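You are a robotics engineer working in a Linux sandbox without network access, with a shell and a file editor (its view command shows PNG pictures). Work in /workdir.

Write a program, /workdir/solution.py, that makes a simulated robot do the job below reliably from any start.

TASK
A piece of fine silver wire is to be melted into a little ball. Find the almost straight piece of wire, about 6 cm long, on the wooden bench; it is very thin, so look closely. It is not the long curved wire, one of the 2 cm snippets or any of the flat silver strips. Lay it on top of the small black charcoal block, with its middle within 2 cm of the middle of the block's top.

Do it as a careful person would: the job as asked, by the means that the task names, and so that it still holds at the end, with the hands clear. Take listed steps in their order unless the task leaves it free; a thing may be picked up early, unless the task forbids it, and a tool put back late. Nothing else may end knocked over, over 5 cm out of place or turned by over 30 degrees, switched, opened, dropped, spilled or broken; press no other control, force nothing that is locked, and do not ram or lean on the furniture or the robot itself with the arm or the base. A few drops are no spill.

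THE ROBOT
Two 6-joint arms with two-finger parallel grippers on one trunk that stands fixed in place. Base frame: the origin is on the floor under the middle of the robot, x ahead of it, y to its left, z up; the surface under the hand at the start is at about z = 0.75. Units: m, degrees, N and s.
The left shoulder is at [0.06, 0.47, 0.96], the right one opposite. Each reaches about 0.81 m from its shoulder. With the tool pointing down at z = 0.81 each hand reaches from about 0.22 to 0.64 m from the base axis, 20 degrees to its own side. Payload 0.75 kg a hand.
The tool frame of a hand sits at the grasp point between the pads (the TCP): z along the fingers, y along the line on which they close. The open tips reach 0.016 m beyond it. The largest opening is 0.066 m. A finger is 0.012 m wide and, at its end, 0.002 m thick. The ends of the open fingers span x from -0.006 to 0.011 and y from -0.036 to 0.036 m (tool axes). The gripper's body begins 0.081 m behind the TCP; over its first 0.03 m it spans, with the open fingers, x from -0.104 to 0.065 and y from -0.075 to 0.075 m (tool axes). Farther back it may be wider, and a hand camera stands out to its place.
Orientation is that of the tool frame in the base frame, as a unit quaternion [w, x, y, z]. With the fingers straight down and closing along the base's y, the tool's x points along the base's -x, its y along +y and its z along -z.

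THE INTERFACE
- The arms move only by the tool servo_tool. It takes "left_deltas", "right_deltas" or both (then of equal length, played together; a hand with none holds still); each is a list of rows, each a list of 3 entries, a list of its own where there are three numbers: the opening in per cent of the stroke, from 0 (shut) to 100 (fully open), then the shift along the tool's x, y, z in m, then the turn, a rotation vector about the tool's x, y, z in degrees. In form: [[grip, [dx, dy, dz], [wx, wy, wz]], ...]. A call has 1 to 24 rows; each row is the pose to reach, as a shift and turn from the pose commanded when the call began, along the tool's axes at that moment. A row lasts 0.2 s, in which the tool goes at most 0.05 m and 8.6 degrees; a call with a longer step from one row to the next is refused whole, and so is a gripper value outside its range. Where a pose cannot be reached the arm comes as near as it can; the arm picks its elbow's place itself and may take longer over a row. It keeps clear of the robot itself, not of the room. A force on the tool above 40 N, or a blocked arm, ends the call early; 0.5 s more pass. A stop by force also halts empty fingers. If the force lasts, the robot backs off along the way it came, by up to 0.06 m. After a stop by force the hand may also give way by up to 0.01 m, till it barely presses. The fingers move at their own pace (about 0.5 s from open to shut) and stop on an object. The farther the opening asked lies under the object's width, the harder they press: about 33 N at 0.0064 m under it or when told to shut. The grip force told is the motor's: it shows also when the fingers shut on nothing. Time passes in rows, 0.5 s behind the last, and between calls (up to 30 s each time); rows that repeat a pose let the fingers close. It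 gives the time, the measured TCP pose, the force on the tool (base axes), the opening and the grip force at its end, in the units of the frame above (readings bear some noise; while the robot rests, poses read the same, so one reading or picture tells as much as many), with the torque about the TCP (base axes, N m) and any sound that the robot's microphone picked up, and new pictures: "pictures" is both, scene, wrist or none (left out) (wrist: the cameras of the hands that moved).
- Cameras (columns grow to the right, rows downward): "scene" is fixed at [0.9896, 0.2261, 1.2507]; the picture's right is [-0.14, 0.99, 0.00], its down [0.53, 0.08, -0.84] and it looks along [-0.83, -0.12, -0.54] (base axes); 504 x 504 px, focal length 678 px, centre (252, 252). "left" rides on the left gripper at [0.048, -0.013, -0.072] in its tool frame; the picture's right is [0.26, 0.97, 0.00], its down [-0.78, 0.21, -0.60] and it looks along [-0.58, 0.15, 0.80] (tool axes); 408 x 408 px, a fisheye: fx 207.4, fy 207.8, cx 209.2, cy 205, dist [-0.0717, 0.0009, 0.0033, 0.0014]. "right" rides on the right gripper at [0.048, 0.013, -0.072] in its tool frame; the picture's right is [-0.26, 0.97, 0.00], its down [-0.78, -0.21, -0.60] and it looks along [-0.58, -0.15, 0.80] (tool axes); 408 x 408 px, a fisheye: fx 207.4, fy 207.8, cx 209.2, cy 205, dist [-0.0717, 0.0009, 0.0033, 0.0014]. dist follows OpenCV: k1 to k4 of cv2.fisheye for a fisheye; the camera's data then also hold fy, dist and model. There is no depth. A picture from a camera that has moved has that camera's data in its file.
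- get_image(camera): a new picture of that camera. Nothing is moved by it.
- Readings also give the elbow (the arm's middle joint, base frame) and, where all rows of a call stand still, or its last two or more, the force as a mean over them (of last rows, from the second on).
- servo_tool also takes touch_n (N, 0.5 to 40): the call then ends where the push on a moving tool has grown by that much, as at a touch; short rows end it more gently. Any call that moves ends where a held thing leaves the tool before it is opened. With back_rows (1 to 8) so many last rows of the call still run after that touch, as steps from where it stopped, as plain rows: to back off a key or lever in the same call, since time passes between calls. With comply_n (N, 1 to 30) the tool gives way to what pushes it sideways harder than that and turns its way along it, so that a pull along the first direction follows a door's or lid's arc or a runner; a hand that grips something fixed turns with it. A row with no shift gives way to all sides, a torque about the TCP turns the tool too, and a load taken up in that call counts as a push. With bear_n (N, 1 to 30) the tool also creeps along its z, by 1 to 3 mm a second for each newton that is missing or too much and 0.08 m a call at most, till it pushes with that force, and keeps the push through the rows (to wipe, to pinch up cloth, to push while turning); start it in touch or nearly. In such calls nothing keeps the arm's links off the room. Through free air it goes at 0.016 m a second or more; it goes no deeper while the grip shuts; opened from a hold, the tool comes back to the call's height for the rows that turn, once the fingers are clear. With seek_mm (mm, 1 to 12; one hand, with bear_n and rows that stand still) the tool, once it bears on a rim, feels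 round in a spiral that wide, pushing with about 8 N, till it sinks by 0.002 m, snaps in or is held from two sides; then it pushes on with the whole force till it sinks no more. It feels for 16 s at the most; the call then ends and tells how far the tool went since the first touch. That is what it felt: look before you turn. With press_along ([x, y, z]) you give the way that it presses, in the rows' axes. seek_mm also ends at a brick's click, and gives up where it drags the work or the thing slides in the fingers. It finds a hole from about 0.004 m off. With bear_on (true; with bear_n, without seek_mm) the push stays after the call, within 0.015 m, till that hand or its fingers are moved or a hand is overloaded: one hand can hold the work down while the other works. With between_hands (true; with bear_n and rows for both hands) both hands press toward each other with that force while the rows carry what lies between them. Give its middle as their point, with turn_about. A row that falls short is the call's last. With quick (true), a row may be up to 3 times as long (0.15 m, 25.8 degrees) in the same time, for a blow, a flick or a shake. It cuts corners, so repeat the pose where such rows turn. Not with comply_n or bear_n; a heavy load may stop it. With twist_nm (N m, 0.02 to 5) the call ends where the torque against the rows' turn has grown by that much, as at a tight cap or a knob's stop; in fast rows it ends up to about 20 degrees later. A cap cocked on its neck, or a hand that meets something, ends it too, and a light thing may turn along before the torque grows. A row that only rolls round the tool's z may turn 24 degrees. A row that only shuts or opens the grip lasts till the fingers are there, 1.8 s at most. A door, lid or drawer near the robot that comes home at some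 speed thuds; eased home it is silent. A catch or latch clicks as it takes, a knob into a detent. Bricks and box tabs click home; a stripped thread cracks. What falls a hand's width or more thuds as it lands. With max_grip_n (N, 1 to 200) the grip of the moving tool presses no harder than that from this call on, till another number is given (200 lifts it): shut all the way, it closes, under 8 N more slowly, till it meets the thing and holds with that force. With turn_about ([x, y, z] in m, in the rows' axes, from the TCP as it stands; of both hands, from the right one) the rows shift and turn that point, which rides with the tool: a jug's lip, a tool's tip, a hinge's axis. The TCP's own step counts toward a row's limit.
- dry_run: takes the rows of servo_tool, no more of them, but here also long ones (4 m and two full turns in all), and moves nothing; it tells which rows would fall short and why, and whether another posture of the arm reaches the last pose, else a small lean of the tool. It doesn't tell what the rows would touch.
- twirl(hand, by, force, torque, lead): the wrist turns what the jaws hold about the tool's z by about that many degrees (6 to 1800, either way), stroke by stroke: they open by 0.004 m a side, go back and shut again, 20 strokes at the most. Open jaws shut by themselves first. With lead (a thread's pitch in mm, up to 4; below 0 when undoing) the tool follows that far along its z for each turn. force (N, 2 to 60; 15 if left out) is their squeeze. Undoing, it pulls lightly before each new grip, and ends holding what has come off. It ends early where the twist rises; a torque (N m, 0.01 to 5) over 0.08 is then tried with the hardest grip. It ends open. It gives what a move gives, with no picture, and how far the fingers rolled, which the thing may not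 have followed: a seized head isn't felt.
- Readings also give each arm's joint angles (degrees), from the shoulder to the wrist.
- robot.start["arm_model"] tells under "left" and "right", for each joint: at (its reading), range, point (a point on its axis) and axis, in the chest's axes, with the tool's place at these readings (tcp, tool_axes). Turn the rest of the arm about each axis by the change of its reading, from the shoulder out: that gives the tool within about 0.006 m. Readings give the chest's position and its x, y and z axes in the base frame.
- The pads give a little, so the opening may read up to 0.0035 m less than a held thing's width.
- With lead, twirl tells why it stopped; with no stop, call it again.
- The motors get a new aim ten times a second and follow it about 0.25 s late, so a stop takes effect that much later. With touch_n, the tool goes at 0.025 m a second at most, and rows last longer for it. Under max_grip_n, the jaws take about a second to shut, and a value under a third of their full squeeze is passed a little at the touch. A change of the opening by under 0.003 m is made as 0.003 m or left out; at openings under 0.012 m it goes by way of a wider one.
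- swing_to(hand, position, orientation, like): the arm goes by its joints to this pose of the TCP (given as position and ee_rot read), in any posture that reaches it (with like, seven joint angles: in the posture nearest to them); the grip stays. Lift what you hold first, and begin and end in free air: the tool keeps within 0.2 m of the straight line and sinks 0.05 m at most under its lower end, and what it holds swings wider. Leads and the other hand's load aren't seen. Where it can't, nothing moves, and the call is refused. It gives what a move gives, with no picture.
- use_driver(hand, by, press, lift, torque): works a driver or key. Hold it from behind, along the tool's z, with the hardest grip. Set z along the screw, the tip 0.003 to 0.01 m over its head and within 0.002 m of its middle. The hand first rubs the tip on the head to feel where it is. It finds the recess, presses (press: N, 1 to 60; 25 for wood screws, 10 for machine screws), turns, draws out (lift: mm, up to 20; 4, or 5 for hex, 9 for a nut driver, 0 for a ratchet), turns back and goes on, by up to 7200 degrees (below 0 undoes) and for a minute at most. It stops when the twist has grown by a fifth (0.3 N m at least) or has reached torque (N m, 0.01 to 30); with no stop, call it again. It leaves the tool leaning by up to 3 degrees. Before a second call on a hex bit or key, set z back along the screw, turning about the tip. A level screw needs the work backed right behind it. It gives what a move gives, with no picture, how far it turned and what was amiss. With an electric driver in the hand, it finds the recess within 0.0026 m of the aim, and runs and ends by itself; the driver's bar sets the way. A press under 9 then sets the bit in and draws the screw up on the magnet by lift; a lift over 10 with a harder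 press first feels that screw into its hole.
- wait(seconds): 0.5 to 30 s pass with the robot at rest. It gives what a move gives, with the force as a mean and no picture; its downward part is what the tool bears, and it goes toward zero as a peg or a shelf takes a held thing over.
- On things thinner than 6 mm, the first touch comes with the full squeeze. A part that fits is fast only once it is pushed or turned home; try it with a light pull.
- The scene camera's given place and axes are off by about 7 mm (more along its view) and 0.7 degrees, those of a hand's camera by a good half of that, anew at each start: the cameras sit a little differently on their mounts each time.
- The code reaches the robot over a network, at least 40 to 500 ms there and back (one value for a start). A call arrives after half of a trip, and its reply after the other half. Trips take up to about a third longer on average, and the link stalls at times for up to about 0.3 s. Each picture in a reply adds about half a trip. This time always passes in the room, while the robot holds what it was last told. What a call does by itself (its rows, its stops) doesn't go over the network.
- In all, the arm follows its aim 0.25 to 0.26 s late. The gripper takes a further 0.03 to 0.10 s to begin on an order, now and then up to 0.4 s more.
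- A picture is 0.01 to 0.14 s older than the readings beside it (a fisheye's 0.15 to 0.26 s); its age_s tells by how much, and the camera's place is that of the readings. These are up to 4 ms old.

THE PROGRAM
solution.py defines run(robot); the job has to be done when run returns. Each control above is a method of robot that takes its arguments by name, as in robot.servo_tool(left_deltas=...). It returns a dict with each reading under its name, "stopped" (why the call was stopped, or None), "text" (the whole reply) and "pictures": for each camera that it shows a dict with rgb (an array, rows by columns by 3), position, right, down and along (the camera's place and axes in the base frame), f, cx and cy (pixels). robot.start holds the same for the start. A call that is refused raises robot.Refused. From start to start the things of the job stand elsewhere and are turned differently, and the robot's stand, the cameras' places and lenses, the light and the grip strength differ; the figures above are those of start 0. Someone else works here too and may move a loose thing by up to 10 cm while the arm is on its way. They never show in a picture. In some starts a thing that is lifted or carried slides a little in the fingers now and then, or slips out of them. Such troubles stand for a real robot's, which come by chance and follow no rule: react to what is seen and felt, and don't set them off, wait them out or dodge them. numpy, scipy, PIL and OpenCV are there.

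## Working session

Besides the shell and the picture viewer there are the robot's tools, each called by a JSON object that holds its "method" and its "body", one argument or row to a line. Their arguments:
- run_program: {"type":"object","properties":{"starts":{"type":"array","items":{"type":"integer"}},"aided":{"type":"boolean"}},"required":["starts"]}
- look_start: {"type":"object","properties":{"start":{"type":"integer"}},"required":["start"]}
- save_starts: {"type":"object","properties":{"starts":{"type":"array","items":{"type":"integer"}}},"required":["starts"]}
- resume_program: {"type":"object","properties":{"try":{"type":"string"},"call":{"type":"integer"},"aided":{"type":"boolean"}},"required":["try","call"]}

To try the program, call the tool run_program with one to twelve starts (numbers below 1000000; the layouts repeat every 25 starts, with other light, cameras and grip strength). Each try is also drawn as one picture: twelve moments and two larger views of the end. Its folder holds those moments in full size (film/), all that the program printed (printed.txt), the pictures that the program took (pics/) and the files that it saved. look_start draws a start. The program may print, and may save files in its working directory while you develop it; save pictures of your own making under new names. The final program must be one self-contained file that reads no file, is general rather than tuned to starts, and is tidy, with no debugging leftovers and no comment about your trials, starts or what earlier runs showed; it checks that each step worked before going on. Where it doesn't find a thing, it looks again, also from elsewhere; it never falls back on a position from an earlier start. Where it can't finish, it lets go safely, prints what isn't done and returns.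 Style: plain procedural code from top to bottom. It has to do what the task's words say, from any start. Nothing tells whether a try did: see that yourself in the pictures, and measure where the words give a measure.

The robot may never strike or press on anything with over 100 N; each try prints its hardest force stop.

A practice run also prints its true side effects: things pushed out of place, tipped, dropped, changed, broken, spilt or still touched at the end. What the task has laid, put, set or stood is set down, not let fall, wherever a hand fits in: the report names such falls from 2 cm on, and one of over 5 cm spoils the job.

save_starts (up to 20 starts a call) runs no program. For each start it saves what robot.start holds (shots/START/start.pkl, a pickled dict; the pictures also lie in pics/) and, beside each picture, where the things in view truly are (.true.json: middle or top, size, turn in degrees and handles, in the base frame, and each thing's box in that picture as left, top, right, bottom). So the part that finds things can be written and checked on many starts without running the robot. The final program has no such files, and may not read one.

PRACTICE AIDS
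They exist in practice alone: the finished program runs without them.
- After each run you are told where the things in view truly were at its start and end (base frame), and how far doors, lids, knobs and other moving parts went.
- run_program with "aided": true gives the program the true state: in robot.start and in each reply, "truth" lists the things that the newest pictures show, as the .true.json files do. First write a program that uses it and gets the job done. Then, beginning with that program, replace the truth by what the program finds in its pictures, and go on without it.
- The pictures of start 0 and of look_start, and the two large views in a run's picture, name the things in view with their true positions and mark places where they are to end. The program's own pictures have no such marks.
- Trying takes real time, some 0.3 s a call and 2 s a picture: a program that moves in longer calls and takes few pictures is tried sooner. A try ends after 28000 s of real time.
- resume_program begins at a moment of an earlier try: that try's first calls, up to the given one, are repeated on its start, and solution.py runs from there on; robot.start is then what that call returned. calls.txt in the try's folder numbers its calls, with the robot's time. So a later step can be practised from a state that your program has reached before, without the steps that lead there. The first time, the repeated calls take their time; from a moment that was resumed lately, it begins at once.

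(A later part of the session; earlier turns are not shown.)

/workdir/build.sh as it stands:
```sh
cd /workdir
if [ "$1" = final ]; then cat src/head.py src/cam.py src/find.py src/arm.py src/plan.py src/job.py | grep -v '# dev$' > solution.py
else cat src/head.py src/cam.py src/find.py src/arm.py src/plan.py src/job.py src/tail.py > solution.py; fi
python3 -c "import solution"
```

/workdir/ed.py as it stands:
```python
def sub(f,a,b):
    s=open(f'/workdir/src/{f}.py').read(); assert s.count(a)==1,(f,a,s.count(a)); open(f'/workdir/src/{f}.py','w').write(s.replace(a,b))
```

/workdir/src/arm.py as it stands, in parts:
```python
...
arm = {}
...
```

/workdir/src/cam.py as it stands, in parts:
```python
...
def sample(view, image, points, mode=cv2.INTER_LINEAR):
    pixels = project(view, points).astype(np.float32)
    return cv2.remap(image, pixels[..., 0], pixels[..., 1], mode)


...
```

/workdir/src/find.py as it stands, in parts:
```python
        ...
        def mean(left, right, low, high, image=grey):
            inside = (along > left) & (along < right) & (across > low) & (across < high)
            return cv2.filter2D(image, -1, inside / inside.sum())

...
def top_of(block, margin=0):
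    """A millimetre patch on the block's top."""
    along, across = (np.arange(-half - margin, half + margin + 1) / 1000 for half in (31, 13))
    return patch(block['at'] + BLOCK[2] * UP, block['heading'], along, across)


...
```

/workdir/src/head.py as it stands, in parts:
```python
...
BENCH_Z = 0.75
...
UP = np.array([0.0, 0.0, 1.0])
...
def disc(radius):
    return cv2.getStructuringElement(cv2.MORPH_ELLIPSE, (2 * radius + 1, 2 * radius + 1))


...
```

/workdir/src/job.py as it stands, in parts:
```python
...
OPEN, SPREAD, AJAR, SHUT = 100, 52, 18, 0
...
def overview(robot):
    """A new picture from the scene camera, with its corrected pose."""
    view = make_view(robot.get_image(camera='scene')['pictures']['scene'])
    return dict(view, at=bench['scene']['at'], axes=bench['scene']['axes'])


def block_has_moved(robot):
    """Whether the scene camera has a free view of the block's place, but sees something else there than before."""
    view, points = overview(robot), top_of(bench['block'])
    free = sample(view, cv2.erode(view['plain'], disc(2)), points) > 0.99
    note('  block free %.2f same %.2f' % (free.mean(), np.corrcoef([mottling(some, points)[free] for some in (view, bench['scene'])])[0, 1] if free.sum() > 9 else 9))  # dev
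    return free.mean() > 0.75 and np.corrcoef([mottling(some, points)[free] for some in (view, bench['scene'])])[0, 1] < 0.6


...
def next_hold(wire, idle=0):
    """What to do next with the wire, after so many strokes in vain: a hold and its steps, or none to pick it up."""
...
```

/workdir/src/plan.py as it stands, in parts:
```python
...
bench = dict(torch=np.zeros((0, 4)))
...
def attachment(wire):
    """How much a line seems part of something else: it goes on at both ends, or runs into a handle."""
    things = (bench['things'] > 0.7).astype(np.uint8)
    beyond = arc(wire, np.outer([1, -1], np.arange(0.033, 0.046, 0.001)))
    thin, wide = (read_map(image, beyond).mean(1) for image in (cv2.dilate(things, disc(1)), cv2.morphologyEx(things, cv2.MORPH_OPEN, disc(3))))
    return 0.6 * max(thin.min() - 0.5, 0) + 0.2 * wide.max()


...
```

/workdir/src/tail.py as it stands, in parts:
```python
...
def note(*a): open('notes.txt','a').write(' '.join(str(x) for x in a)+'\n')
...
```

```bash
cd /workdir && python3 - <<'E'
from ed import sub
sub('job','OPEN, SPREAD, AJAR, SHUT = 100, 52, 18, 0','OPEN, SPREAD, AJAR, SHUT = 100, 52, 28, 0')
sub('job','''    for limit in (6, 6, 6, 6, 200):''','''    for limit in (2, 2, 2, 2, 6, 6):''')
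sub('job','''arm['reply']['left_finger_force'] > 1.2:''','''arm['reply']['left_finger_force'] > 0.8:''')
sub('job','''place - 0.009 * UP''','''place - 0.011 * UP''')
sub('job','''if tip[2] < BENCH_Z - 0.005:''','''if tip[2] < BENCH_Z - 0.0075:''')
sub('job','''    return dict(fitted or view, fitted=bool(fitted))''','''    arm['view'] = dict(fitted or view, fitted=bool(fitted))
    return arm['view']''')
sub('job','''    """Whether the scene camera has a free view of the block's place, but sees something else there than before."""
    view, points = overview(robot), top_of(bench['block'])
''','''    """Whether the hand's last picture shows wood in the block's place, or the scene camera something new there."""
    near, points = arm['view'], top_of(bench['block'])
    if near['fitted'] and (sample(near, cv2.erode(near['wood'] * near['clear'], disc(1)), points) > 0.99).mean() > 0.45:
        note('  wood in the place of the block')  # dev
        return True
    view = overview(robot)
''')
sub('job','''        if idle > 7 or block_has_moved(robot):
            return None
        hold = next_hold(wire, idle)''','''        hold = next_hold(wire, idle)''')
sub('job','''            if found['score'] < 0.45:
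                return None
''','''            if found['score'] < 0.45:
                return None
        bench['last seen'] = [dict(found, score=0.6)]
        if idle > 7 or block_has_moved(robot):
            return None
''')
sub('job','''        guesses = sorted((dict(guess, score=guess['score'] - attachment(guess)) for guess in guesses), key=lambda guess: -guess['score'])
''','''        guesses = [dict(guess, score=guess['score'] - attachment(guess)) for guess in guesses]
        guesses = sorted(guesses + bench.pop('last seen', []), key=lambda guess: -guess['score'])
''')
E
sed -n '/^def slide_to_edge/,/^# ---.*picking/p' src/job.py; cat src/find.py
```

```text
def slide_to_edge(robot, wire):
    """Stroke by stroke, with a look before each, till the wire's end can be taken. None if the wire is lost."""
    plan_routes()
    pickle.dump({k: v for k, v in bench.items() if k in ('things', 'thick', 'edge', 'torch', 'block', 'shiny', 'tall', 'touched')}, open('bench%d.pkl' % len(LOG), 'wb'))  # dev
    before, idle, wavered = None, 0, False
    for stroke in range(70):
        if stroke == 4:
            bench['touched'] = NOWHERE
        hold = next_hold(wire, idle)
        found = look_at_wire(robot, wire, hold, bench['things'])
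        if found['score'] < 0.3:
            found = look_at_wire(robot, wire, dict(hold, grip=OPEN), bench['things'], 0.05, 60)
            if found['score'] < 0.45:
                return None
        bench['last seen'] = [dict(found, score=0.6)]
        if idle > 7 or block_has_moved(robot):
            return None
        if abs(wire.get('spin', 0)) > 10:
            arm['follow'] = np.clip(arm['follow'] + 0.4 * (found['heading'] - wire['heading']) / wire['spin'], 0.3, 1)
        if before:
            moved = np.linalg.norm(found['at'] - before['at']) + SPAN * np.radians(abs(found['heading'] - before['heading']))
            idle = idle + 1 if moved < 0.004 else 0
        hold = shifted(hold, wire, found) if wavered and hold['steps'] else next_hold(found, idle)
        before, wire, wavered = None, found, not wavered
        tip, axes = tip_pose()
        change = np.abs(rotation(hold['axes'] @ axes.T))
        if (change < [0.16, 0.16, 0.45]).all() and np.linalg.norm((hold['tip'] - tip)[:2]) < 0.05:
            if not hold['steps']:
                return wire
            before, wire, wavered = wire, slide(robot, wire, hold), False
    raise Stuck('the wire could not be slid to the edge')


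# ---------------------------------------------------------------- picking it up and laying it down


# ---------------------------------------------------------------- what is on the bench

def shown(view, points):
    return sample(view, view['clear'], points) > 0.99


def median(image, size):
    """A median filter for values between 0 and 1."""
    return blur(cv2.medianBlur(np.clip(image * 255, 0, 255).astype(np.uint8), size).astype(np.float32), 1.5) / 255


def solid(mask, radius):
    mask = cv2.morphologyEx(mask.astype(np.uint8), cv2.MORPH_CLOSE, disc(3))
    return cv2.morphologyEx(mask, cv2.MORPH_OPEN, disc(radius))


def find_bulky(views):
    """The cells of the map where most views show no wood: thick things, and what lies beyond the bench."""
    weights = [shown(view, MAP) / pixel_size(view, MAP) for view in views]
    wood = sum(weight * sample(view, view['wood'], MAP) for view, weight in zip(views, weights))
    return solid(wood <= 0.3 * sum(weights), 2) > 0


def find_shiny(views):
    """How clearly each cell shows metal: it stands out from the wood and, unlike the grain, differs between views."""
    details, weights = [], []
    for view in views:
        light = sample(view, view['light'], MAP, cv2.INTER_CUBIC) / 5.6
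        covered = cv2.dilate(solid(sample(view, view['wood'], MAP) < 0.5, 8), disc(4))
        size = pixel_size(view, MAP)
        details.append(np.clip((light - median(light, 15)) * 5.6, -0.4, 0.4))
        weights.append((shown(view, MAP) & (size < 0.0028) & (covered == 0)) / (size * 1000) ** 2)
    weights = np.array(weights) / np.maximum(sum(weights), 1e-6)
    power = (weights * np.square(details)).sum(0)
    change = np.sqrt(np.maximum(power - (weights * details).sum(0) ** 2, 0))
    return sum(share * sign / np.maximum(median(sign * 4, 41) / 4, floor)
               for share, sign, floor in ((0.6, change, 0.01), (0.4, np.sqrt(power), 0.025))).astype(np.float32)


def find_small(shiny):
    """The cells under small and thin things: 1 where they show clearly, less where it may be grain."""
    smooth = blur(np.minimum(shiny, 6), 0.8)
    groups, count = ndimage.label(smooth > 2.5, np.ones((3, 3)))
    mass = ndimage.sum_labels(np.clip(shiny - 2.5, 0, 3), groups, np.arange(count + 1))
    small = np.where(groups > 0, np.interp(mass[groups], [10, 45], [0, 1]), 0)
    return np.maximum(small, ndimage.binary_dilation(small > 0.7, np.ones((3, 3)), 12, smooth > 1.75))


def patch(middle, heading, along, across):
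    """Points about the middle: columns run along the heading, rows to its left."""
    return middle + np.asarray(along)[None, :, None] * unit(heading) + np.asarray(across)[:, None, None] * unit(heading + 90)


def read_map(image, points):
    cells = ((points - MAP[0, 0]) * 1000).astype(np.float32)
    return cv2.remap(np.asarray(image, np.float32), cells[..., 1], cells[..., 0], cv2.INTER_LINEAR, borderMode=cv2.BORDER_REPLICATE)


def footprint(views, looks, heights, unseen):
    """How much each cell has a look at all these heights, as under an upright thing."""
    total, weights = 1e-3 * unseen, 1e-3
    for view in views:
        layers, image = [MAP + height * UP for height in heights], looks(view['colour']).astype(np.float32)
        weight = np.min([shown(view, layer) for layer in layers], 0) / (pixel_size(view, MAP) * 1000) ** 2
        total, weights = total + weight * np.min([sample(view, image, layer) for layer in layers], 0), weights + weight
    return (total / weights).astype(np.float32)


def dark_grey(colour):
    return np.clip(-colour[..., 0] / 0.8, 0, 0.5) + np.clip(-colour[..., 1] / 0.2, -0.3, 0.5)


def teal(colour):
    return (colour[..., 1] < -0.7) & (colour[..., 2] > 0.15)


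def brass(colour):
    return (colour[..., 0] < -0.7) & (colour[..., 1] > 0.45) & (colour[..., 2] > 0.13 * colour[..., 1])


def steel(colour):
    return (colour[..., 0] > -1) & (colour[..., 1] < -0.12) & (np.abs(colour[..., 2]) < 0.08)


def find_block(views):
    """The dark grey oblong of the block's size that is mottled all over: its middle, heading and score."""
    grey = footprint(views, dark_grey, (0.002, 0.01, 0.018), 0.4)
    top = np.dstack([footprint(views, lambda colour: colour[..., k], BLOCK[2:], 0) for k in range(3)])
    hue = np.clip(2 - np.abs(blur(top, 2) - [-0.75, -0.08, 0]) / [0.5, 0.1, 0.025], 0, 1).min(2)
    mottled = np.clip(np.sqrt(blur((blur(top[..., 0], 1.2) - blur(top[..., 0], 4)) ** 2, 2)) / 0.06, 0, 1)
    offsets = np.dstack(np.mgrid[-50:51, -50:51]) / 1000
    best = dict(score=-1)
    for heading in range(-90, 90, 5):
        along, across = offsets @ unit(heading)[:2], offsets @ unit(heading + 90)[:2]

        def mean(left, right, low, high, image=grey):
            inside = (along > left) & (along < right) & (across > low) & (across < high)
            return cv2.filter2D(image, -1, inside / inside.sum())

        a, b = BLOCK[:2] / 2
        sides = np.sort([mean(a, a + 0.009, -b, b), mean(-a - 0.009, -a, -b, b),
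                         mean(-a, a, b, b + 0.009), mean(-a, a, -b - 0.009, -b)], 0)
        score = mean(-a, a, -b, b) - 0.6 * sides.mean(0) - 0.4 * sides[2]
        score *= mean(0.006 - a, a - 0.006, 0.006 - b, b - 0.006, hue * mottled) ** 2
        cell = np.unravel_index(score.argmax(), score.shape)
        if score[cell] > best['score']:
            best = dict(at=MAP[cell], heading=heading, score=float(score[cell]))
    return best


def top_of(block, margin=0):
    """A millimetre patch on the block's top."""
    along, across = (np.arange(-half - margin, half + margin + 1) / 1000 for half in (31, 13))
    return patch(block['at'] + BLOCK[2] * UP, block['heading'], along, across)


def mottling(view, points):
    """The brightness at these points, less the glint of a wire."""
    return blur(cv2.medianBlur(sample(view, view['colour'][..., 0], points), 5), 0.7)


def without_shade(light, seen):
    return light - blur(light * seen, 7) / (blur(seen * 1.0, 7) + 1e-4)


def recognise_block(view, block):
    """The block with its place corrected, if its mottled top shows within 8 mm of where it stood; else None."""
    points = top_of(block, 8)
    seen, best = shown(view, points), (0, None)
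    light, top = without_shade(mottling(view, points), seen), without_shade(block['top'], block['top'] < np.inf)
    for i, j in np.ndindex(17, 17):
        box = np.s_[i:i + 27, j:j + 63]
        if seen[box].mean() > 0.3:
            best = max(best, (np.corrcoef(light[box][seen[box]], top[seen[box]])[0, 1], (i + 13, j + 31)))
    note('  block seen %.2f' % best[0], best[1] and mm(level(points[best[1]]) - block['at']))  # dev
    return dict(block, at=level(points[best[1]])) if best[0] > 0.6 else None


def find_torch(views, scene):
    """Balls (x, y, z, radius) that fill the blowtorch: its teal tank, and its nozzle wherever that may point."""
    tank = blur(footprint(views, teal, (0.024, 0.092), 0), 8)
    if tank.max() < 0.05:
        return np.zeros((0, 4))
    front = MAP[np.unravel_index(tank.argmax(), tank.shape)]
    foot = front + 0.008 * unit(bearing(front - np.mean([view['at'] for view in views], 0)))
    ways = np.array([unit(heading) for heading in range(0, 360, 5)])

    def seen(looks, radii, height):
        points = foot + np.multiply.outer(radii, ways) + height * UP
        weights = [shown(view, points).all(0) / ((view['at'] - points[0]) ** 2).sum(1) + 1e-6 for view in views + [scene]]
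        votes = [sample(view, looks(view['colour']).astype(np.float32), points).mean(0) for view in views + [scene]]
        return np.average(votes, 0, weights)

    neck = ndimage.gaussian_filter1d(seen(brass, [0.022, 0.025], 0.13), 4, mode='wrap')
    nozzle = ndimage.gaussian_filter1d(neck * seen(steel, [0.034, 0.04, 0.046, 0.052], 0.134), 1, mode='wrap')
    return np.array([[*foot + height * UP, 0.02] for height in (0.03, 0.06, 0.085, 0.1, 0.115, 0.133)]
                    + [[*foot + out * way + 0.129 * UP, 0.01] for way in ways[nozzle > 0.7 * nozzle.max() - 0.01]
                       for out in (-0.023, 0.035, 0.053)])


def find_edge(views):
    """The bench's near edge as a point on it and the heading that leads in over the bench."""
    points = []
    for view in views:
        light, wood = sample(view, view['light'], MAP[:200]), sample(view, view['wood'], MAP[:200]) > 0.5
        seen = shown(view, MAP[:200]) & (pixel_size(view, MAP[:200]) < 0.002)
        for j in range(150, 500, 4):
            i = np.argmax(np.convolve(wood[:, j], np.ones(25), 'valid') > 23)
            if i >= 8 and seen[i - 8:i + 8, j].all():
                points.append(MAP[i - 4 + np.gradient(light[:, j])[i - 4:i + 4].argmax(), j])
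    if len(points) < 20:
        raise Stuck("the bench's edge was not found")
    x, y, _ = np.array(points).T
    fit = least_squares(lambda line: line[0] + line[1] * y - x, [np.median(x), 0], loss='cauchy', f_scale=0.001).x
    return dict(at=level([fit[0], 0]), heading=-np.degrees(np.arctan(fit[1])))


def arc(wire, along):
    """Points of the wire, so far along it from its middle."""
    along = np.asarray(along, float)[..., None]
    bow = wire['side'] * WIRE_BOW * (2 * along / WIRE_LENGTH) ** 2
    return wire['at'] + along * unit(wire['heading']) + bow * unit(wire['heading'] + 90)


def thin_lines(view, points, bare):
    """How much each point of a half-millimetre patch looks like a thin line along its rows, and where it is seen.

    Only wood counts as a ground for the line, except in the bare cells of the map.
    """
    light = sample(view, view['light'], points, cv2.INTER_CUBIC)
    ground = np.maximum(sample(view, view['plain'], points), read_map(bare, points))
    seen = cv2.erode(ground * sample(view, view['clear'], points), np.ones((1, 3))) > 0.9
    middle = points[len(points) // 2, points.shape[1] // 2]
    near = int(np.clip(round(3400 * np.linalg.norm(view['at'] - middle) / view['f'][0]), 3, 5))
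    sides = [np.roll(cv2.blur(light, (7, 1)), shift, 0) for shift in (near, -near, near + 3, -near - 3)]
    darkest = np.minimum(np.minimum(*sides[:2]), np.minimum(*sides[2:]) + 0.04)
    lightest = np.maximum(np.maximum(*sides[:2]), np.maximum(*sides[2:]) - 0.04)
    line = cv2.dilate(np.maximum(np.maximum(darkest - light, light - lightest), 0), np.ones((2, 5)))
    noise = sum(np.roll(cv2.blur(line, (3, 7)), shift, 0) for shift in (7, -7)) / 2
    line = np.minimum(line / np.maximum(4 * noise, 0.2), 1)
    return line, np.roll(seen, near + 3, 0) & np.roll(seen, -near - 3, 0)


def runs_on(lines, wire, step):
    """How strongly a line goes on past the ends of this arc, straight or round a bend, as on the long wire."""
    along, across = np.arange(0.003, 0.016, step), np.arange(-10, 11) * step
    ends = [max(lines(patch(arc(wire, end * WIRE_LENGTH / 2), wire['heading'] + 90 - 90 * end + bend, along, across))[8:13].mean(1).max()
                for bend in range(-50, 51, 10)) for end in (1, -1)]
    return 0.6 * max(min(ends) - 0.3, 0) + 0.2 * max(max(ends) - 0.3, 0)


def find_wires(lines, middle, reach, headings, step):
    """Arcs of the short wire's length and bow that have a line on them but none beside or beyond them, best first."""
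    found, span = [], np.arange(-reach - 0.042, reach + 0.042, step)
    for heading in headings:
        points = patch(middle, heading, span, span)
        line = cv2.blur(lines(points), (round(0.005 / step), 1))
        near = np.linalg.norm(points - middle, axis=2) < reach
        for side in (1, -1):
            def part(along):
                across = side * WIRE_BOW * (2 * along / WIRE_LENGTH) ** 2
                return np.roll(line, (-round(across / step), -round(along / step)), (0, 1))

            quarters = [sum(part((k + i - 5.5) * WIRE_LENGTH / 12) for i in range(3)) / 3 for k in (0, 3, 6, 9)]
            on = 0.6 * np.mean(quarters, 0) + 0.4 * np.min(quarters, 0)
            beside = np.mean([np.roll(on, round(shift / step), 0) for shift in (-0.0045, -0.003, 0.003, 0.0045)], 0)
            beyond = cv2.dilate(np.maximum(*[part(end * 0.0335) + part(end * 0.0385) for end in (1, -1)]) / 2, np.ones((3, 1)))
            score = np.where(near, on - beside - 0.5 * np.maximum(beyond - beside, 0), -1)
            for _ in range(3):
                i, j = np.unravel_index(score.argmax(), score.shape)
                found.append(dict(at=points[i, j].copy(), heading=heading, side=side, score=float(score[i, j])))
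                score[np.ix_(np.abs(span - span[i]) < 0.004, np.abs(span - span[j]) < 0.03)] = -1
    wires = []
    for wire in sorted(found, key=lambda wire: -wire['score']):
        taken = [arc(other, np.linspace(-0.04, 0.04, 41)) for other in wires]
        if len(wires) < 12 and all(np.linalg.norm(points - wire['at'], axis=1).min() > 0.003 for points in taken):
            wires.append(dict(wire, score=wire['score'] - runs_on(lines, wire, step)))
    return sorted(wires, key=lambda wire: -wire['score'])


def along_arc(lines, wire, along):
    """The strength of the line at these places along the arc, less that of a doubtful one."""
    points = arc(wire, along) + np.arange(-20, 21)[:, None, None] * 0.0005 * unit(wire['heading'] + 90)
    return lines(points, 0.45)[19:22].max(0) - 0.45


def fit_ends(lines, wire):
    """Shifts the wire along its arc to where the line begins and ends."""
    along = np.arange(-84, 85) * 0.0005
    gain = np.convolve(along_arc(lines, wire, along), np.abs(along) <= WIRE_LENGTH / 2, 'same')
    shift = np.average(along, weights=np.exp(3 * (gain - gain.max())))
    bend = np.degrees(8 * wire['side'] * WIRE_BOW * shift / WIRE_LENGTH ** 2)
    return dict(wire, at=arc(wire, shift), heading=wire['heading'] + bend)


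def shiny_lines(shiny, points):
    """The same for a millimetre patch of the map."""
    metal = np.minimum(read_map(shiny, points), 8)
    sides = np.maximum(*[np.roll(cv2.blur(metal, (5, 1)), shift, 0) for shift in (2, -2)])
    return cv2.dilate(np.clip((metal - sides - 0.4) / (0.6 + 0.35 * sides), 0, 1), np.ones((1, 3)))
```

```bash
cd /workdir && sh build.sh && python3 t20.py 22 | tail -1
```

```text
22 ['5s', '16(6,1) room 7 strain 5', '32(22,1) room 2 strain 8', '32(19,0) room 5 strain 7', '28(18,1) room 5 strain 7', '30(20,1) room 6 strain 7', '32(19,1) room 5 strain 7']
```

{"method": "run_program", "body": {
  "starts": [200,201,202,203,204,205,206,207,208,209,210,211],
  "aided": true
}}

```text
start 200: the program ran to its end; ended at 506 s after 286 calls; force stops 1, the hardest at 40 N; side effects: none; picture: runs/067_start200/film.png
truly, at the start (base frame, m): short silver wire middle [0.541, 0.146, 0.75], turned -90.0 degrees; charcoal block middle [0.501, 0.057, 0.76], turned 32.0 degrees; brass tweezers arm middle [0.439, 0.227, 0.755], turned to -0.0 degrees (shut 0.0, open 4.0); brass tweezers middle [0.44, 0.221, 0.755], turned 46.0 degrees; short silver offcut middle [0.394, 0.228, 0.75], turned -90.0 degrees; long silver offcut middle [0.38, 0.231, 0.75], turned -90.0 degrees; soldering pick middle [0.434, 0.177, 0.754], turned 43.0 degrees; silver bezel strip middle [0.328, 0.204, 0.751], turned -90.0 degrees; first silver bezel strip bend middle [0.336, 0.186, 0.75], turned to 0.0 degrees (shut 0.0, open 80.0); second silver bezel strip bend middle [0.345, 0.17, 0.75], turned to 0.0 degrees (shut 0.0, open 80.0); silver star plate middle [0.486, 0.176, 0.75], turned -90.0 degrees; third hand arm middle [0.59, 0.301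, 0.818], turned to 0.0 degrees (shut -25.0, open 50.0); third silver bezel strip bend middle [0.352, 0.154, 0.751], turned to 0.0 degrees (shut 0.0, open 80.0); third hand jaw middle [0.58, 0.339, 0.826], turned to -0.0 degrees (shut 0.0, open 10.0); silver star plate middle [0.464, 0.144, 0.75], turned -90.0 degrees; fourth silver bezel strip bend middle [0.358, 0.141, 0.752], turned to 0.0 degrees (shut 0.0, open 80.0)
truly, at the end (base frame, m): short silver wire middle [0.506, 0.061, 0.77], turned 6.0 degrees; charcoal block middle [0.501, 0.056, 0.76], turned 33.0 degrees; torch igniter button middle [0.585, -0.075, 0.897], slid to -0.0 (shut 0.0, open 0.005); torch gas knob middle [0.585, -0.1, 0.875], turned to 0.0 degrees (shut 0.0, open 120.0); red stone middle [0.475, 0.114, 0.752], turned -60.0 degrees; silver star plate middle [0.47, 0.115, 0.75], turned -90.0 degrees; butane blowtorch middle [0.585, -0.059, 0.821], turned -90.0 degrees; thin silver offcut middle [0.447, 0.086, 0.75], turned -90.0 degrees; purple stone middle [0.466, 0.143, 0.752], turned -90.0 degrees; silver star plate middle [0.464, 0.144, 0.75], turned -90.0 degrees; silver star plate middle [0.486, 0.176, 0.75], turned -90.0 degrees; first long silver wire bend middle [0.417, 0.064, 0.75], turned to -0.0 degrees (shut 0.0, open 80.0); long silver wire middle [0.403, 0.096, 0.75], turned -90.0 degrees; soldering pick middle [0.434, 0.177, 0.754], turned 43.0 degrees; lilac case lid middle [0.728, 0.097, 0.822], turned to -0.0 degrees (shut 0.0, open 105.0); brass tweezers middle [0.44, 0.221, 0.755], turned 46.0 degrees
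truly, parts that move: brass tweezers arm turns from 0 (shut) to 4 (open) degrees: -0 at the start, -0 to -0 on the way, -0 at the end; first silver bezel strip bend turns from 0 (shut) to 80 (open) degrees: 0 at the start, 0 to 0 on the way, 0 at the end; second silver bezel strip bend turns from 0 (shut) to 80 (open) degrees: 0 at the start, 0 to 0 on the way, 0 at the end; third hand arm turns from -25 (shut) to 50 (open) degrees: 0 at the start, 0 to 0 on the way, 0 at the end; third silver bezel strip bend turns from 0 (shut) to 80 (open) degrees: 0 at the start, 0 to 0 on the way, 0 at the end; third hand jaw turns from 0 (shut) to 10 (open) degrees: -0 at the start, -0 to -0 on the way, -0 at the end; fourth silver bezel strip bend turns from 0 (shut) to 80 (open) degrees: 0 at the start, 0 to 0 on the way, 0 at the end; torch igniter button slides from 0 (shut) to 5 (open) mm: -0 at the start, -0 to -0 on the way, -0 at the end
Done: the wire lies on the charcoal block.

start 201: the program ran to its end; ended at 263 s after 145 calls; force stops 0; side effects: none; picture: runs/067_start201/film.png
truly, at the start (base frame, m): short silver wire middle [0.316, 0.023, 0.75], turned -90.0 degrees; charcoal block middle [0.568, 0.169, 0.76], turned 11.0 degrees; third hand jaw middle [0.58, 0.339, 0.826], turned to -0.0 degrees (shut 0.0, open 10.0); soldering block middle [0.409, 0.456, 0.786], turned -69.0 degrees; third hand arm middle [0.59, 0.301, 0.818], turned to 0.0 degrees (shut -25.0, open 50.0); soldering board middle [0.451, 0.465, 0.771], turned -90.0 degrees; fourth silver bezel strip bend middle [0.358, 0.141, 0.752], turned to 0.0 degrees (shut 0.0, open 80.0); third silver bezel strip bend middle [0.352, 0.154, 0.751], turned to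 0.0 degrees (shut 0.0, open 80.0); wire rack middle [0.443, 0.476, 0.757], turned -90.0 degrees; thin silver offcut middle [0.447, 0.086, 0.75], turned -90.0 degrees; second silver bezel strip bend middle [0.345, 0.17, 0.75], turned to 0.0 degrees (shut 0.0, open 80.0); third hand swivel middle [0.61, 0.271, 0.818], turned to 0.0 degrees (shut -80.0, open 80.0); brass tweezers arm middle [0.439, 0.227, 0.755], turned to -0.0 degrees (shut 0.0, open 4.0); first silver bezel strip bend middle [0.336, 0.186, 0.75], turned to 0.0 degrees (shut 0.0, open 80.0); short silver offcut middle [0.394, 0.228, 0.75], turned -90.0 degrees; long silver offcut middle [0.38, 0.231, 0.75], turned -90.0 degrees
truly, at the end (base frame, m): short silver wire middle [0.573, 0.166, 0.77], turned 160.0 degrees; charcoal block middle [0.568, 0.169, 0.76], turned 11.0 degrees; third hand swivel middle [0.61, 0.271, 0.818], turned to 0.0 degrees (shut -80.0, open 80.0); third hand arm middle [0.59, 0.301, 0.818], turned to 0.0 degrees (shut -25.0, open 50.0); lilac case lid middle [0.728, 0.096, 0.822], turned to -0.0 degrees (shut 0.0, open 105.0); third hand jaw middle [0.58, 0.339, 0.826], turned to -0.0 degrees (shut 0.0, open 10.0); third hand stand middle [0.611, 0.272, 0.781], turned -90.0 degrees; steel heat shield middle [0.712, 0.245, 0.785], turned -90.0 degrees; lilac case middle [0.729, 0.096, 0.784], turned -90.0 degrees; silver star plate middle [0.487, 0.176, 0.75], turned -90.0 degrees; torch igniter button middle [0.585, -0.075, 0.897], slid to -0.0 (shut 0.0, open 0.005); silver star plate middle [0.464, 0.143, 0.75], turned -90.0 degrees; silver star plate middle [0.47, 0.115, 0.75], turned -90.0 degrees; brass tweezers arm middle [0.439, 0.227, 0.755], turned to -0.0 degrees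 (shut 0.0, open 4.0); brass tweezers middle [0.44, 0.221, 0.755], turned 46.0 degrees; thin silver offcut middle [0.447, 0.086, 0.75], turned -90.0 degrees
truly, parts that move: third hand jaw turns from 0 (shut) to 10 (open) degrees: -0 at the start, -0 to -0 on the way, -0 at the end; third hand arm turns from -25 (shut) to 50 (open) degrees: 0 at the start, 0 to 0 on the way, 0 at the end; fourth silver bezel strip bend turns from 0 (shut) to 80 (open) degrees: 0 at the start, 0 to 0 on the way, 0 at the end; third silver bezel strip bend turns from 0 (shut) to 80 (open) degrees: 0 at the start, 0 to 0 on the way, 0 at the end; second silver bezel strip bend turns from 0 (shut) to 80 (open) degrees: 0 at the start, 0 to 0 on the way, 0 at the end; third hand swivel turns from -80 (shut) to 80 (open) degrees: 0 at the start, 0 to 0 on the way, 0 at the end; brass tweezers arm turns from 0 (shut) to 4 (open) degrees: -0 at the start, -0 to -0 on the way, -0 at the end; first silver bezel strip bend turns from 0 (shut) to 80 (open) degrees: 0 at the start, 0 to 0 on the way, 0 at the end
Done: the wire lies on the charcoal block.

start 202: the program ran to its end; ended at 276 s after 157 calls; force stops 0; side effects: none; picture: runs/067_start202/film.png
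truly, at the start (base frame, m): short silver wire middle [0.354, 0.12, 0.75], turned -90.0 degrees; charcoal block middle [0.488, 0.017, 0.76], turned -32.0 degrees; brass tweezers arm middle [0.439, 0.227, 0.755], turned to -0.0 degrees (shut 0.0, open 4.0); short silver offcut middle [0.394, 0.228, 0.75], turned -90.0 degrees; long silver offcut middle [0.38, 0.231, 0.75], turned -90.0 degrees; brass tweezers middle [0.44, 0.221, 0.755], turned 46.0 degrees; third hand jaw middle [0.58, 0.339, 0.826], turned to -0.0 degrees (shut 0.0, open 10.0); third hand arm middle [0.59, 0.301, 0.818], turned to 0.0 degrees (shut -25.0, open 50.0); soldering block middle [0.409, 0.456, 0.786], turned -69.0 degrees; silver bezel strip middle [0.328, 0.204, 0.751], turned -90.0 degrees; soldering pick middle [0.434, 0.177, 0.754], turned 43.0 degrees; first silver bezel strip bend middle [0.336, 0.186, 0.75], turned to 0.0 degrees (shut 0.0, open 80.0); third hand swivel middle [0.61, 0.271, 0.818], turned to 0.0 degrees (shut -80.0, open 80.0); silver star plate middle [0.487, 0.176, 0.75], turned -90.0 degrees; second silver bezel strip bend middle [0.345, 0.17, 0.75], turned to 0.0 degrees (shut 0.0, open 80.0); soldering board middle [0.451, 0.465, 0.771], turned -90.0 degrees
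truly, at the end (base frame, m): short silver wire middle [0.49, 0.011, 0.77], turned 140.0 degrees; charcoal block middle [0.488, 0.017, 0.76], turned -32.0 degrees; torch igniter button middle [0.585, -0.075, 0.897], slid to -0.0 (shut 0.0, open 0.005); torch gas knob middle [0.585, -0.1, 0.875], turned to 0.0 degrees (shut 0.0, open 120.0); butane blowtorch middle [0.585, -0.059, 0.821], turned -90.0 degrees; thin silver offcut middle [0.447, 0.086, 0.75], turned -90.0 degrees; red stone middle [0.475, 0.114, 0.752], turned -60.0 degrees; white stone middle [0.47, 0.113, 0.751], turned -90.0 degrees; silver star plate middle [0.47, 0.115, 0.75], turned -90.0 degrees; blue stone middle [0.468, 0.115, 0.751], turned -90.0 degrees; silver star plate middle [0.464, 0.143, 0.75], turned -90.0 degrees; lilac case lid middle [0.728, 0.096, 0.822], turned to -0.0 degrees (shut 0.0, open 105.0); silver star plate middle [0.487, 0.176, 0.75], turned -90.0 degrees; soldering pick middle [0.434, 0.177, 0.754], turned 43.0 degrees; narrow silver ring middle [0.515, -0.18, 0.756], turned -90.0 degrees; wide silver ring middle [0.56, -0.18, 0.76], turned -90.0 degrees
truly, parts that move: brass tweezers arm turns from 0 (shut) to 4 (open) degrees: -0 at the start, -0 to -0 on the way, -0 at the end; third hand jaw turns from 0 (shut) to 10 (open) degrees: -0 at the start, -0 to -0 on the way, -0 at the end; third hand arm turns from -25 (shut) to 50 (open) degrees: 0 at the start, 0 to 0 on the way, 0 at the end; first silver bezel strip bend turns from 0 (shut) to 80 (open) degrees: 0 at the start, 0 to 0 on the way, 0 at the end; third hand swivel turns from -80 (shut) to 80 (open) degrees: 0 at the start, 0 to 0 on the way, 0 at the end; second silver bezel strip bend turns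 from 0 (shut) to 80 (open) degrees: 0 at the start, 0 to 0 on the way, 0 at the end; torch igniter button slides from 0 (shut) to 5 (open) mm: -0 at the start, -0 to -0 on the way, -0 at the end; third long silver wire bend turns from 0 (shut) to 80 (open) degrees: -0 at the start, -0 to -0 on the way, -0 at the end
Done: the wire lies on the charcoal block.

start 203: the program ran to its end; ended at 280 s after 147 calls; force stops 0; side effects: none; picture: runs/067_start203/film.png
truly, at the start (base frame, m): charcoal block middle [0.613, 0.098, 0.76], turned 179.0 degrees; torch igniter button middle [0.585, -0.075, 0.897], slid to -0.0 (shut 0.0, open 0.005); torch gas knob middle [0.585, -0.1, 0.875], turned to 0.0 degrees (shut 0.0, open 120.0); soldering pick middle [0.434, 0.177, 0.754], turned 43.0 degrees; second silver bezel strip bend middle [0.345, 0.17, 0.75], turned to 0.0 degrees (shut 0.0, open 80.0); brass tweezers middle [0.44, 0.221, 0.755], turned 46.0 degrees; first silver bezel strip bend middle [0.336, 0.186, 0.75], turned to 0.0 degrees (shut 0.0, open 80.0); third silver bezel strip bend middle [0.352, 0.154, 0.751], turned to 0.0 degrees (shut 0.0, open 80.0); fourth silver bezel strip bend middle [0.358, 0.141, 0.752], turned to 0.0 degrees (shut 0.0, open 80.0); long silver offcut middle [0.38, 0.231, 0.75], turned -90.0 degrees; silver bezel strip middle [0.328, 0.204, 0.751], turned -90.0 degrees; short silver offcut middle [0.394, 0.228, 0.75], turned -90.0 degrees; brass tweezers arm middle [0.439, 0.227, 0.755], turned to -0.0 degrees (shut 0.0, open 4.0); butane blowtorch middle [0.585, -0.059, 0.821], turned -90.0 degrees; narrow silver ring middle [0.515, -0.18, 0.756], turned -90.0 degrees; silver star plate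 middle [0.464, 0.143, 0.75], turned -90.0 degrees
truly, at the end (base frame, m): short silver wire middle [0.62, 0.09, 0.77], turned 60.0 degrees; charcoal block middle [0.613, 0.098, 0.76], turned 179.0 degrees; torch igniter button middle [0.585, -0.075, 0.897], slid to -0.0 (shut 0.0, open 0.005); torch gas knob middle [0.585, -0.1, 0.875], turned to 0.0 degrees (shut 0.0, open 120.0); lilac case lid middle [0.728, 0.096, 0.822], turned to -0.0 degrees (shut 0.0, open 105.0); butane blowtorch middle [0.585, -0.059, 0.821], turned -90.0 degrees; lilac case middle [0.729, 0.096, 0.784], turned -90.0 degrees; third hand swivel middle [0.61, 0.271, 0.818], turned to 0.0 degrees (shut -80.0, open 80.0); silver star plate middle [0.47, 0.115, 0.75], turned -90.0 degrees; thin silver offcut middle [0.447, 0.086, 0.75], turned -90.0 degrees; silver star plate middle [0.464, 0.143, 0.75], turned -90.0 degrees; silver star plate middle [0.487, 0.176, 0.75], turned -90.0 degrees; steel heat shield middle [0.712, 0.245, 0.785], turned -90.0 degrees; third hand arm middle [0.59, 0.301, 0.818], turned to 0.0 degrees (shut -25.0, open 50.0); first long silver wire bend middle [0.417, 0.064, 0.75], turned to -0.0 degrees (shut 0.0, open 80.0); second long silver wire bend middle [0.415, 0.029, 0.75], turned to -0.0 degrees (shut 0.0, open 80.0)
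truly, parts that move: torch igniter button slides from 0 (shut) to 5 (open) mm: -0 at the start, -0 to -0 on the way, -0 at the end; torch gas knob turns from 0 (shut) to 120 (open) degrees: 0 at the start, 0 to 0 on the way, 0 at the end; second silver bezel strip bend turns from 0 (shut) to 80 (open) degrees: 0 at the start, 0 to 0 on the way, 0 at the end; first silver bezel strip bend turns from 0 (shut) to 80 (open) degrees: 0 at the start, 0 to 0 on the way, 0 at the end; third silver bezel strip bend turns from 0 (shut) to 80 (open) degrees: 0 at the start, 0 to 0 on the way, 0 at the end; fourth silver bezel strip bend turns from 0 (shut) to 80 (open) degrees: 0 at the start, 0 to 0 on the way, 0 at the end; brass tweezers arm turns from 0 (shut) to 4 (open) degrees: -0 at the start, -0 to -0 on the way, -0 at the end; third hand arm turns from -25 (shut) to 50 (open) degrees: 0 at the start, 0 to 0 on the way, 0 at the end
Done: the wire lies on the charcoal block.

start 204: the program ran to its end; ended at 313 s after 195 calls; force stops 0; side effects: none; picture: runs/067_start204/film.png
truly, at the start (base frame, m): short silver wire middle [0.419, 0.013, 0.75], turned -90.0 degrees; charcoal block middle [0.593, 0.199, 0.76], turned -160.0 degrees; third hand jaw middle [0.58, 0.389, 0.826], turned to -0.0 degrees (shut 0.0, open 10.0); third hand arm middle [0.59, 0.351, 0.818], turned to 0.0 degrees (shut -25.0, open 50.0); third hand swivel middle [0.61, 0.321, 0.818], turned to 0.0 degrees (shut -80.0, open 80.0); torch gas knob middle [0.585, -0.05, 0.875], turned to 0.0 degrees (shut 0.0, open 120.0); torch igniter button middle [0.585, -0.025, 0.897], slid to -0.0 (shut 0.0, open 0.005); brass tweezers arm middle [0.439, 0.277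, 0.755], turned to -0.0 degrees (shut 0.0, open 4.0); brass tweezers middle [0.44, 0.271, 0.755], turned 46.0 degrees; narrow silver ring middle [0.515, -0.13, 0.756], turned -90.0 degrees; short silver offcut middle [0.394, 0.278, 0.75], turned -90.0 degrees; blackened silver ring middle [0.51, -0.162, 0.757], turned -90.0 degrees; silver star plate middle [0.487, 0.226, 0.75], turned -90.0 degrees; long silver offcut middle [0.38, 0.281, 0.75], turned -90.0 degrees; third hand stand middle [0.611, 0.322, 0.781], turned -90.0 degrees; butane blowtorch middle [0.585, -0.009, 0.821], turned -90.0 degrees
truly, at the end (base frame, m): short silver wire middle [0.6, 0.2, 0.77], turned 172.0 degrees; charcoal block middle [0.593, 0.199, 0.76], turned -160.0 degrees; third hand swivel middle [0.61, 0.321, 0.818], turned to 0.0 degrees (shut -80.0, open 80.0); lilac case lid middle [0.728, 0.146, 0.822], turned to -0.0 degrees (shut 0.0, open 105.0); third hand arm middle [0.59, 0.351, 0.818], turned to 0.0 degrees (shut -25.0, open 50.0); steel heat shield middle [0.712, 0.295, 0.785], turned -90.0 degrees; lilac case middle [0.729, 0.146, 0.784], turned -90.0 degrees; third hand jaw middle [0.58, 0.389, 0.826], turned to -0.0 degrees (shut 0.0, open 10.0); third hand stand middle [0.611, 0.322, 0.781], turned -90.0 degrees; torch igniter button middle [0.585, -0.025, 0.897], slid to -0.0 (shut 0.0, open 0.005); silver star plate middle [0.487, 0.226, 0.75], turned -90.0 degrees; silver star plate middle [0.47, 0.165, 0.75], turned -90.0 degrees; silver star plate middle [0.464, 0.193, 0.75], turned -90.0 degrees; torch gas knob middle [0.585, -0.05, 0.875], turned to 0.0 degrees (shut 0.0, open 120.0); butane blowtorch middle [0.585, -0.009, 0.821], turned -90.0 degrees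; thin silver offcut middle [0.447, 0.136, 0.75], turned -90.0 degrees
truly, parts that move: third hand jaw turns from 0 (shut) to 10 (open) degrees: -0 at the start, -0 to -0 on the way, -0 at the end; third hand arm turns from -25 (shut) to 50 (open) degrees: 0 at the start, 0 to 0 on the way, 0 at the end; third hand swivel turns from -80 (shut) to 80 (open) degrees: 0 at the start, 0 to 0 on the way, 0 at the end; torch gas knob turns from 0 (shut) to 120 (open) degrees: 0 at the start, 0 to 0 on the way, 0 at the end; torch igniter button slides from 0 (shut) to 5 (open) mm: -0 at the start, -0 to -0 on the way, -0 at the end; brass tweezers arm turns from 0 (shut) to 4 (open) degrees: -0 at the start, -0 to -0 on the way, -0 at the end; first silver bezel strip bend turns from 0 (shut) to 80 (open) degrees: 0 at the start, 0 to 0 on the way, 0 at the end; third long silver wire bend turns from 0 (shut) to 80 (open) degrees: -0 at the start, -0 to -0 on the way, -0 at the end
Done: the wire lies on the charcoal block.

start 205: the program ran to its end; ended at 323 s after 181 calls; force stops 0; side effects: none; picture: runs/067_start205/film.png
truly, at the start (base frame, m): short silver wire middle [0.417, 0.021, 0.75], turned -90.0 degrees; charcoal block middle [0.529, 0.084, 0.76], turned -25.0 degrees; steel bench block middle [0.35, -0.25, 0.76], turned -86.0 degrees; blackened silver ring middle [0.51, -0.162, 0.757], turned -90.0 degrees; narrow silver ring middle [0.515, -0.13, 0.756], turned -90.0 degrees; torch gas knob middle [0.585, -0.05, 0.875], turned to 0.0 degrees (shut 0.0, open 120.0); torch igniter button middle [0.585, -0.025, 0.897], slid to -0.0 (shut 0.0, open 0.005); silver sheet middle [0.514, -0.22, 0.754], turned -84.0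 degrees; fourth silver bezel strip bend middle [0.358, 0.191, 0.752], turned to 0.0 degrees (shut 0.0, open 80.0); third silver bezel strip bend middle [0.352, 0.204, 0.751], turned to 0.0 degrees (shut 0.0, open 80.0); second silver bezel strip bend middle [0.345, 0.22, 0.75], turned to 0.0 degrees (shut 0.0, open 80.0); soldering pick middle [0.434, 0.227, 0.754], turned 43.0 degrees; felt tray middle [0.54, -0.18, 0.756], turned -90.0 degrees; first silver bezel strip bend middle [0.336, 0.236, 0.75], turned to 0.0 degrees (shut 0.0, open 80.0); silver bezel strip middle [0.328, 0.254, 0.751], turned -90.0 degrees; long silver wire middle [0.403, 0.146, 0.75], turned -90.0 degrees
truly, at the end (base frame, m): short silver wire middle [0.53, 0.084, 0.77], turned 127.0 degrees; charcoal block middle [0.529, 0.084, 0.76], turned -25.0 degrees; torch igniter button middle [0.585, -0.025, 0.897], slid to -0.0 (shut 0.0, open 0.005); torch gas knob middle [0.585, -0.05, 0.875], turned to 0.0 degrees (shut 0.0, open 120.0); butane blowtorch middle [0.585, -0.009, 0.821], turned -90.0 degrees; lilac case lid middle [0.728, 0.146, 0.822], turned to -0.0 degrees (shut 0.0, open 105.0); silver star plate middle [0.47, 0.165, 0.75], turned -90.0 degrees; thin silver offcut middle [0.447, 0.136, 0.75], turned -90.0 degrees; silver wire snippet middle [0.495, -0.05, 0.75], turned -20.0 degrees; silver star plate middle [0.464, 0.193, 0.75], turned -90.0 degrees; lilac case middle [0.729, 0.146, 0.784], turned -90.0 degrees; silver wire snippet middle [0.503, -0.086, 0.75], turned 24.0 degrees; silver star plate middle [0.487, 0.226, 0.75], turned -90.0 degrees; wide silver ring middle [0.56, -0.13, 0.76], turned -90.0 degrees; soldering pick middle [0.434, 0.227, 0.754], turned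 43.0 degrees; narrow silver ring middle [0.515, -0.13, 0.756], turned -90.0 degrees
truly, parts that move: torch gas knob turns from 0 (shut) to 120 (open) degrees: 0 at the start, 0 to 0 on the way, 0 at the end; torch igniter button slides from 0 (shut) to 5 (open) mm: -0 at the start, -0 to -0 on the way, -0 at the end; fourth silver bezel strip bend turns from 0 (shut) to 80 (open) degrees: 0 at the start, 0 to 0 on the way, 0 at the end; third silver bezel strip bend turns from 0 (shut) to 80 (open) degrees: 0 at the start, 0 to 0 on the way, 0 at the end; second silver bezel strip bend turns from 0 (shut) to 80 (open) degrees: 0 at the start, 0 to 0 on the way, 0 at the end; first silver bezel strip bend turns from 0 (shut) to 80 (open) degrees: 0 at the start, 0 to 0 on the way, 0 at the end; brass tweezers arm turns from 0 (shut) to 4 (open) degrees: -0 at the start, -0 to -0 on the way, -0 at the end; third hand jaw turns from 0 (shut) to 10 (open) degrees: -0 at the start, -0 to -0 on the way, -0 at the end
Done: the wire lies on the charcoal block.

start 206: the program ran to its end; ended at 390 s after 246 calls; force stops 0; side effects: none; picture: runs/067_start206/film.png
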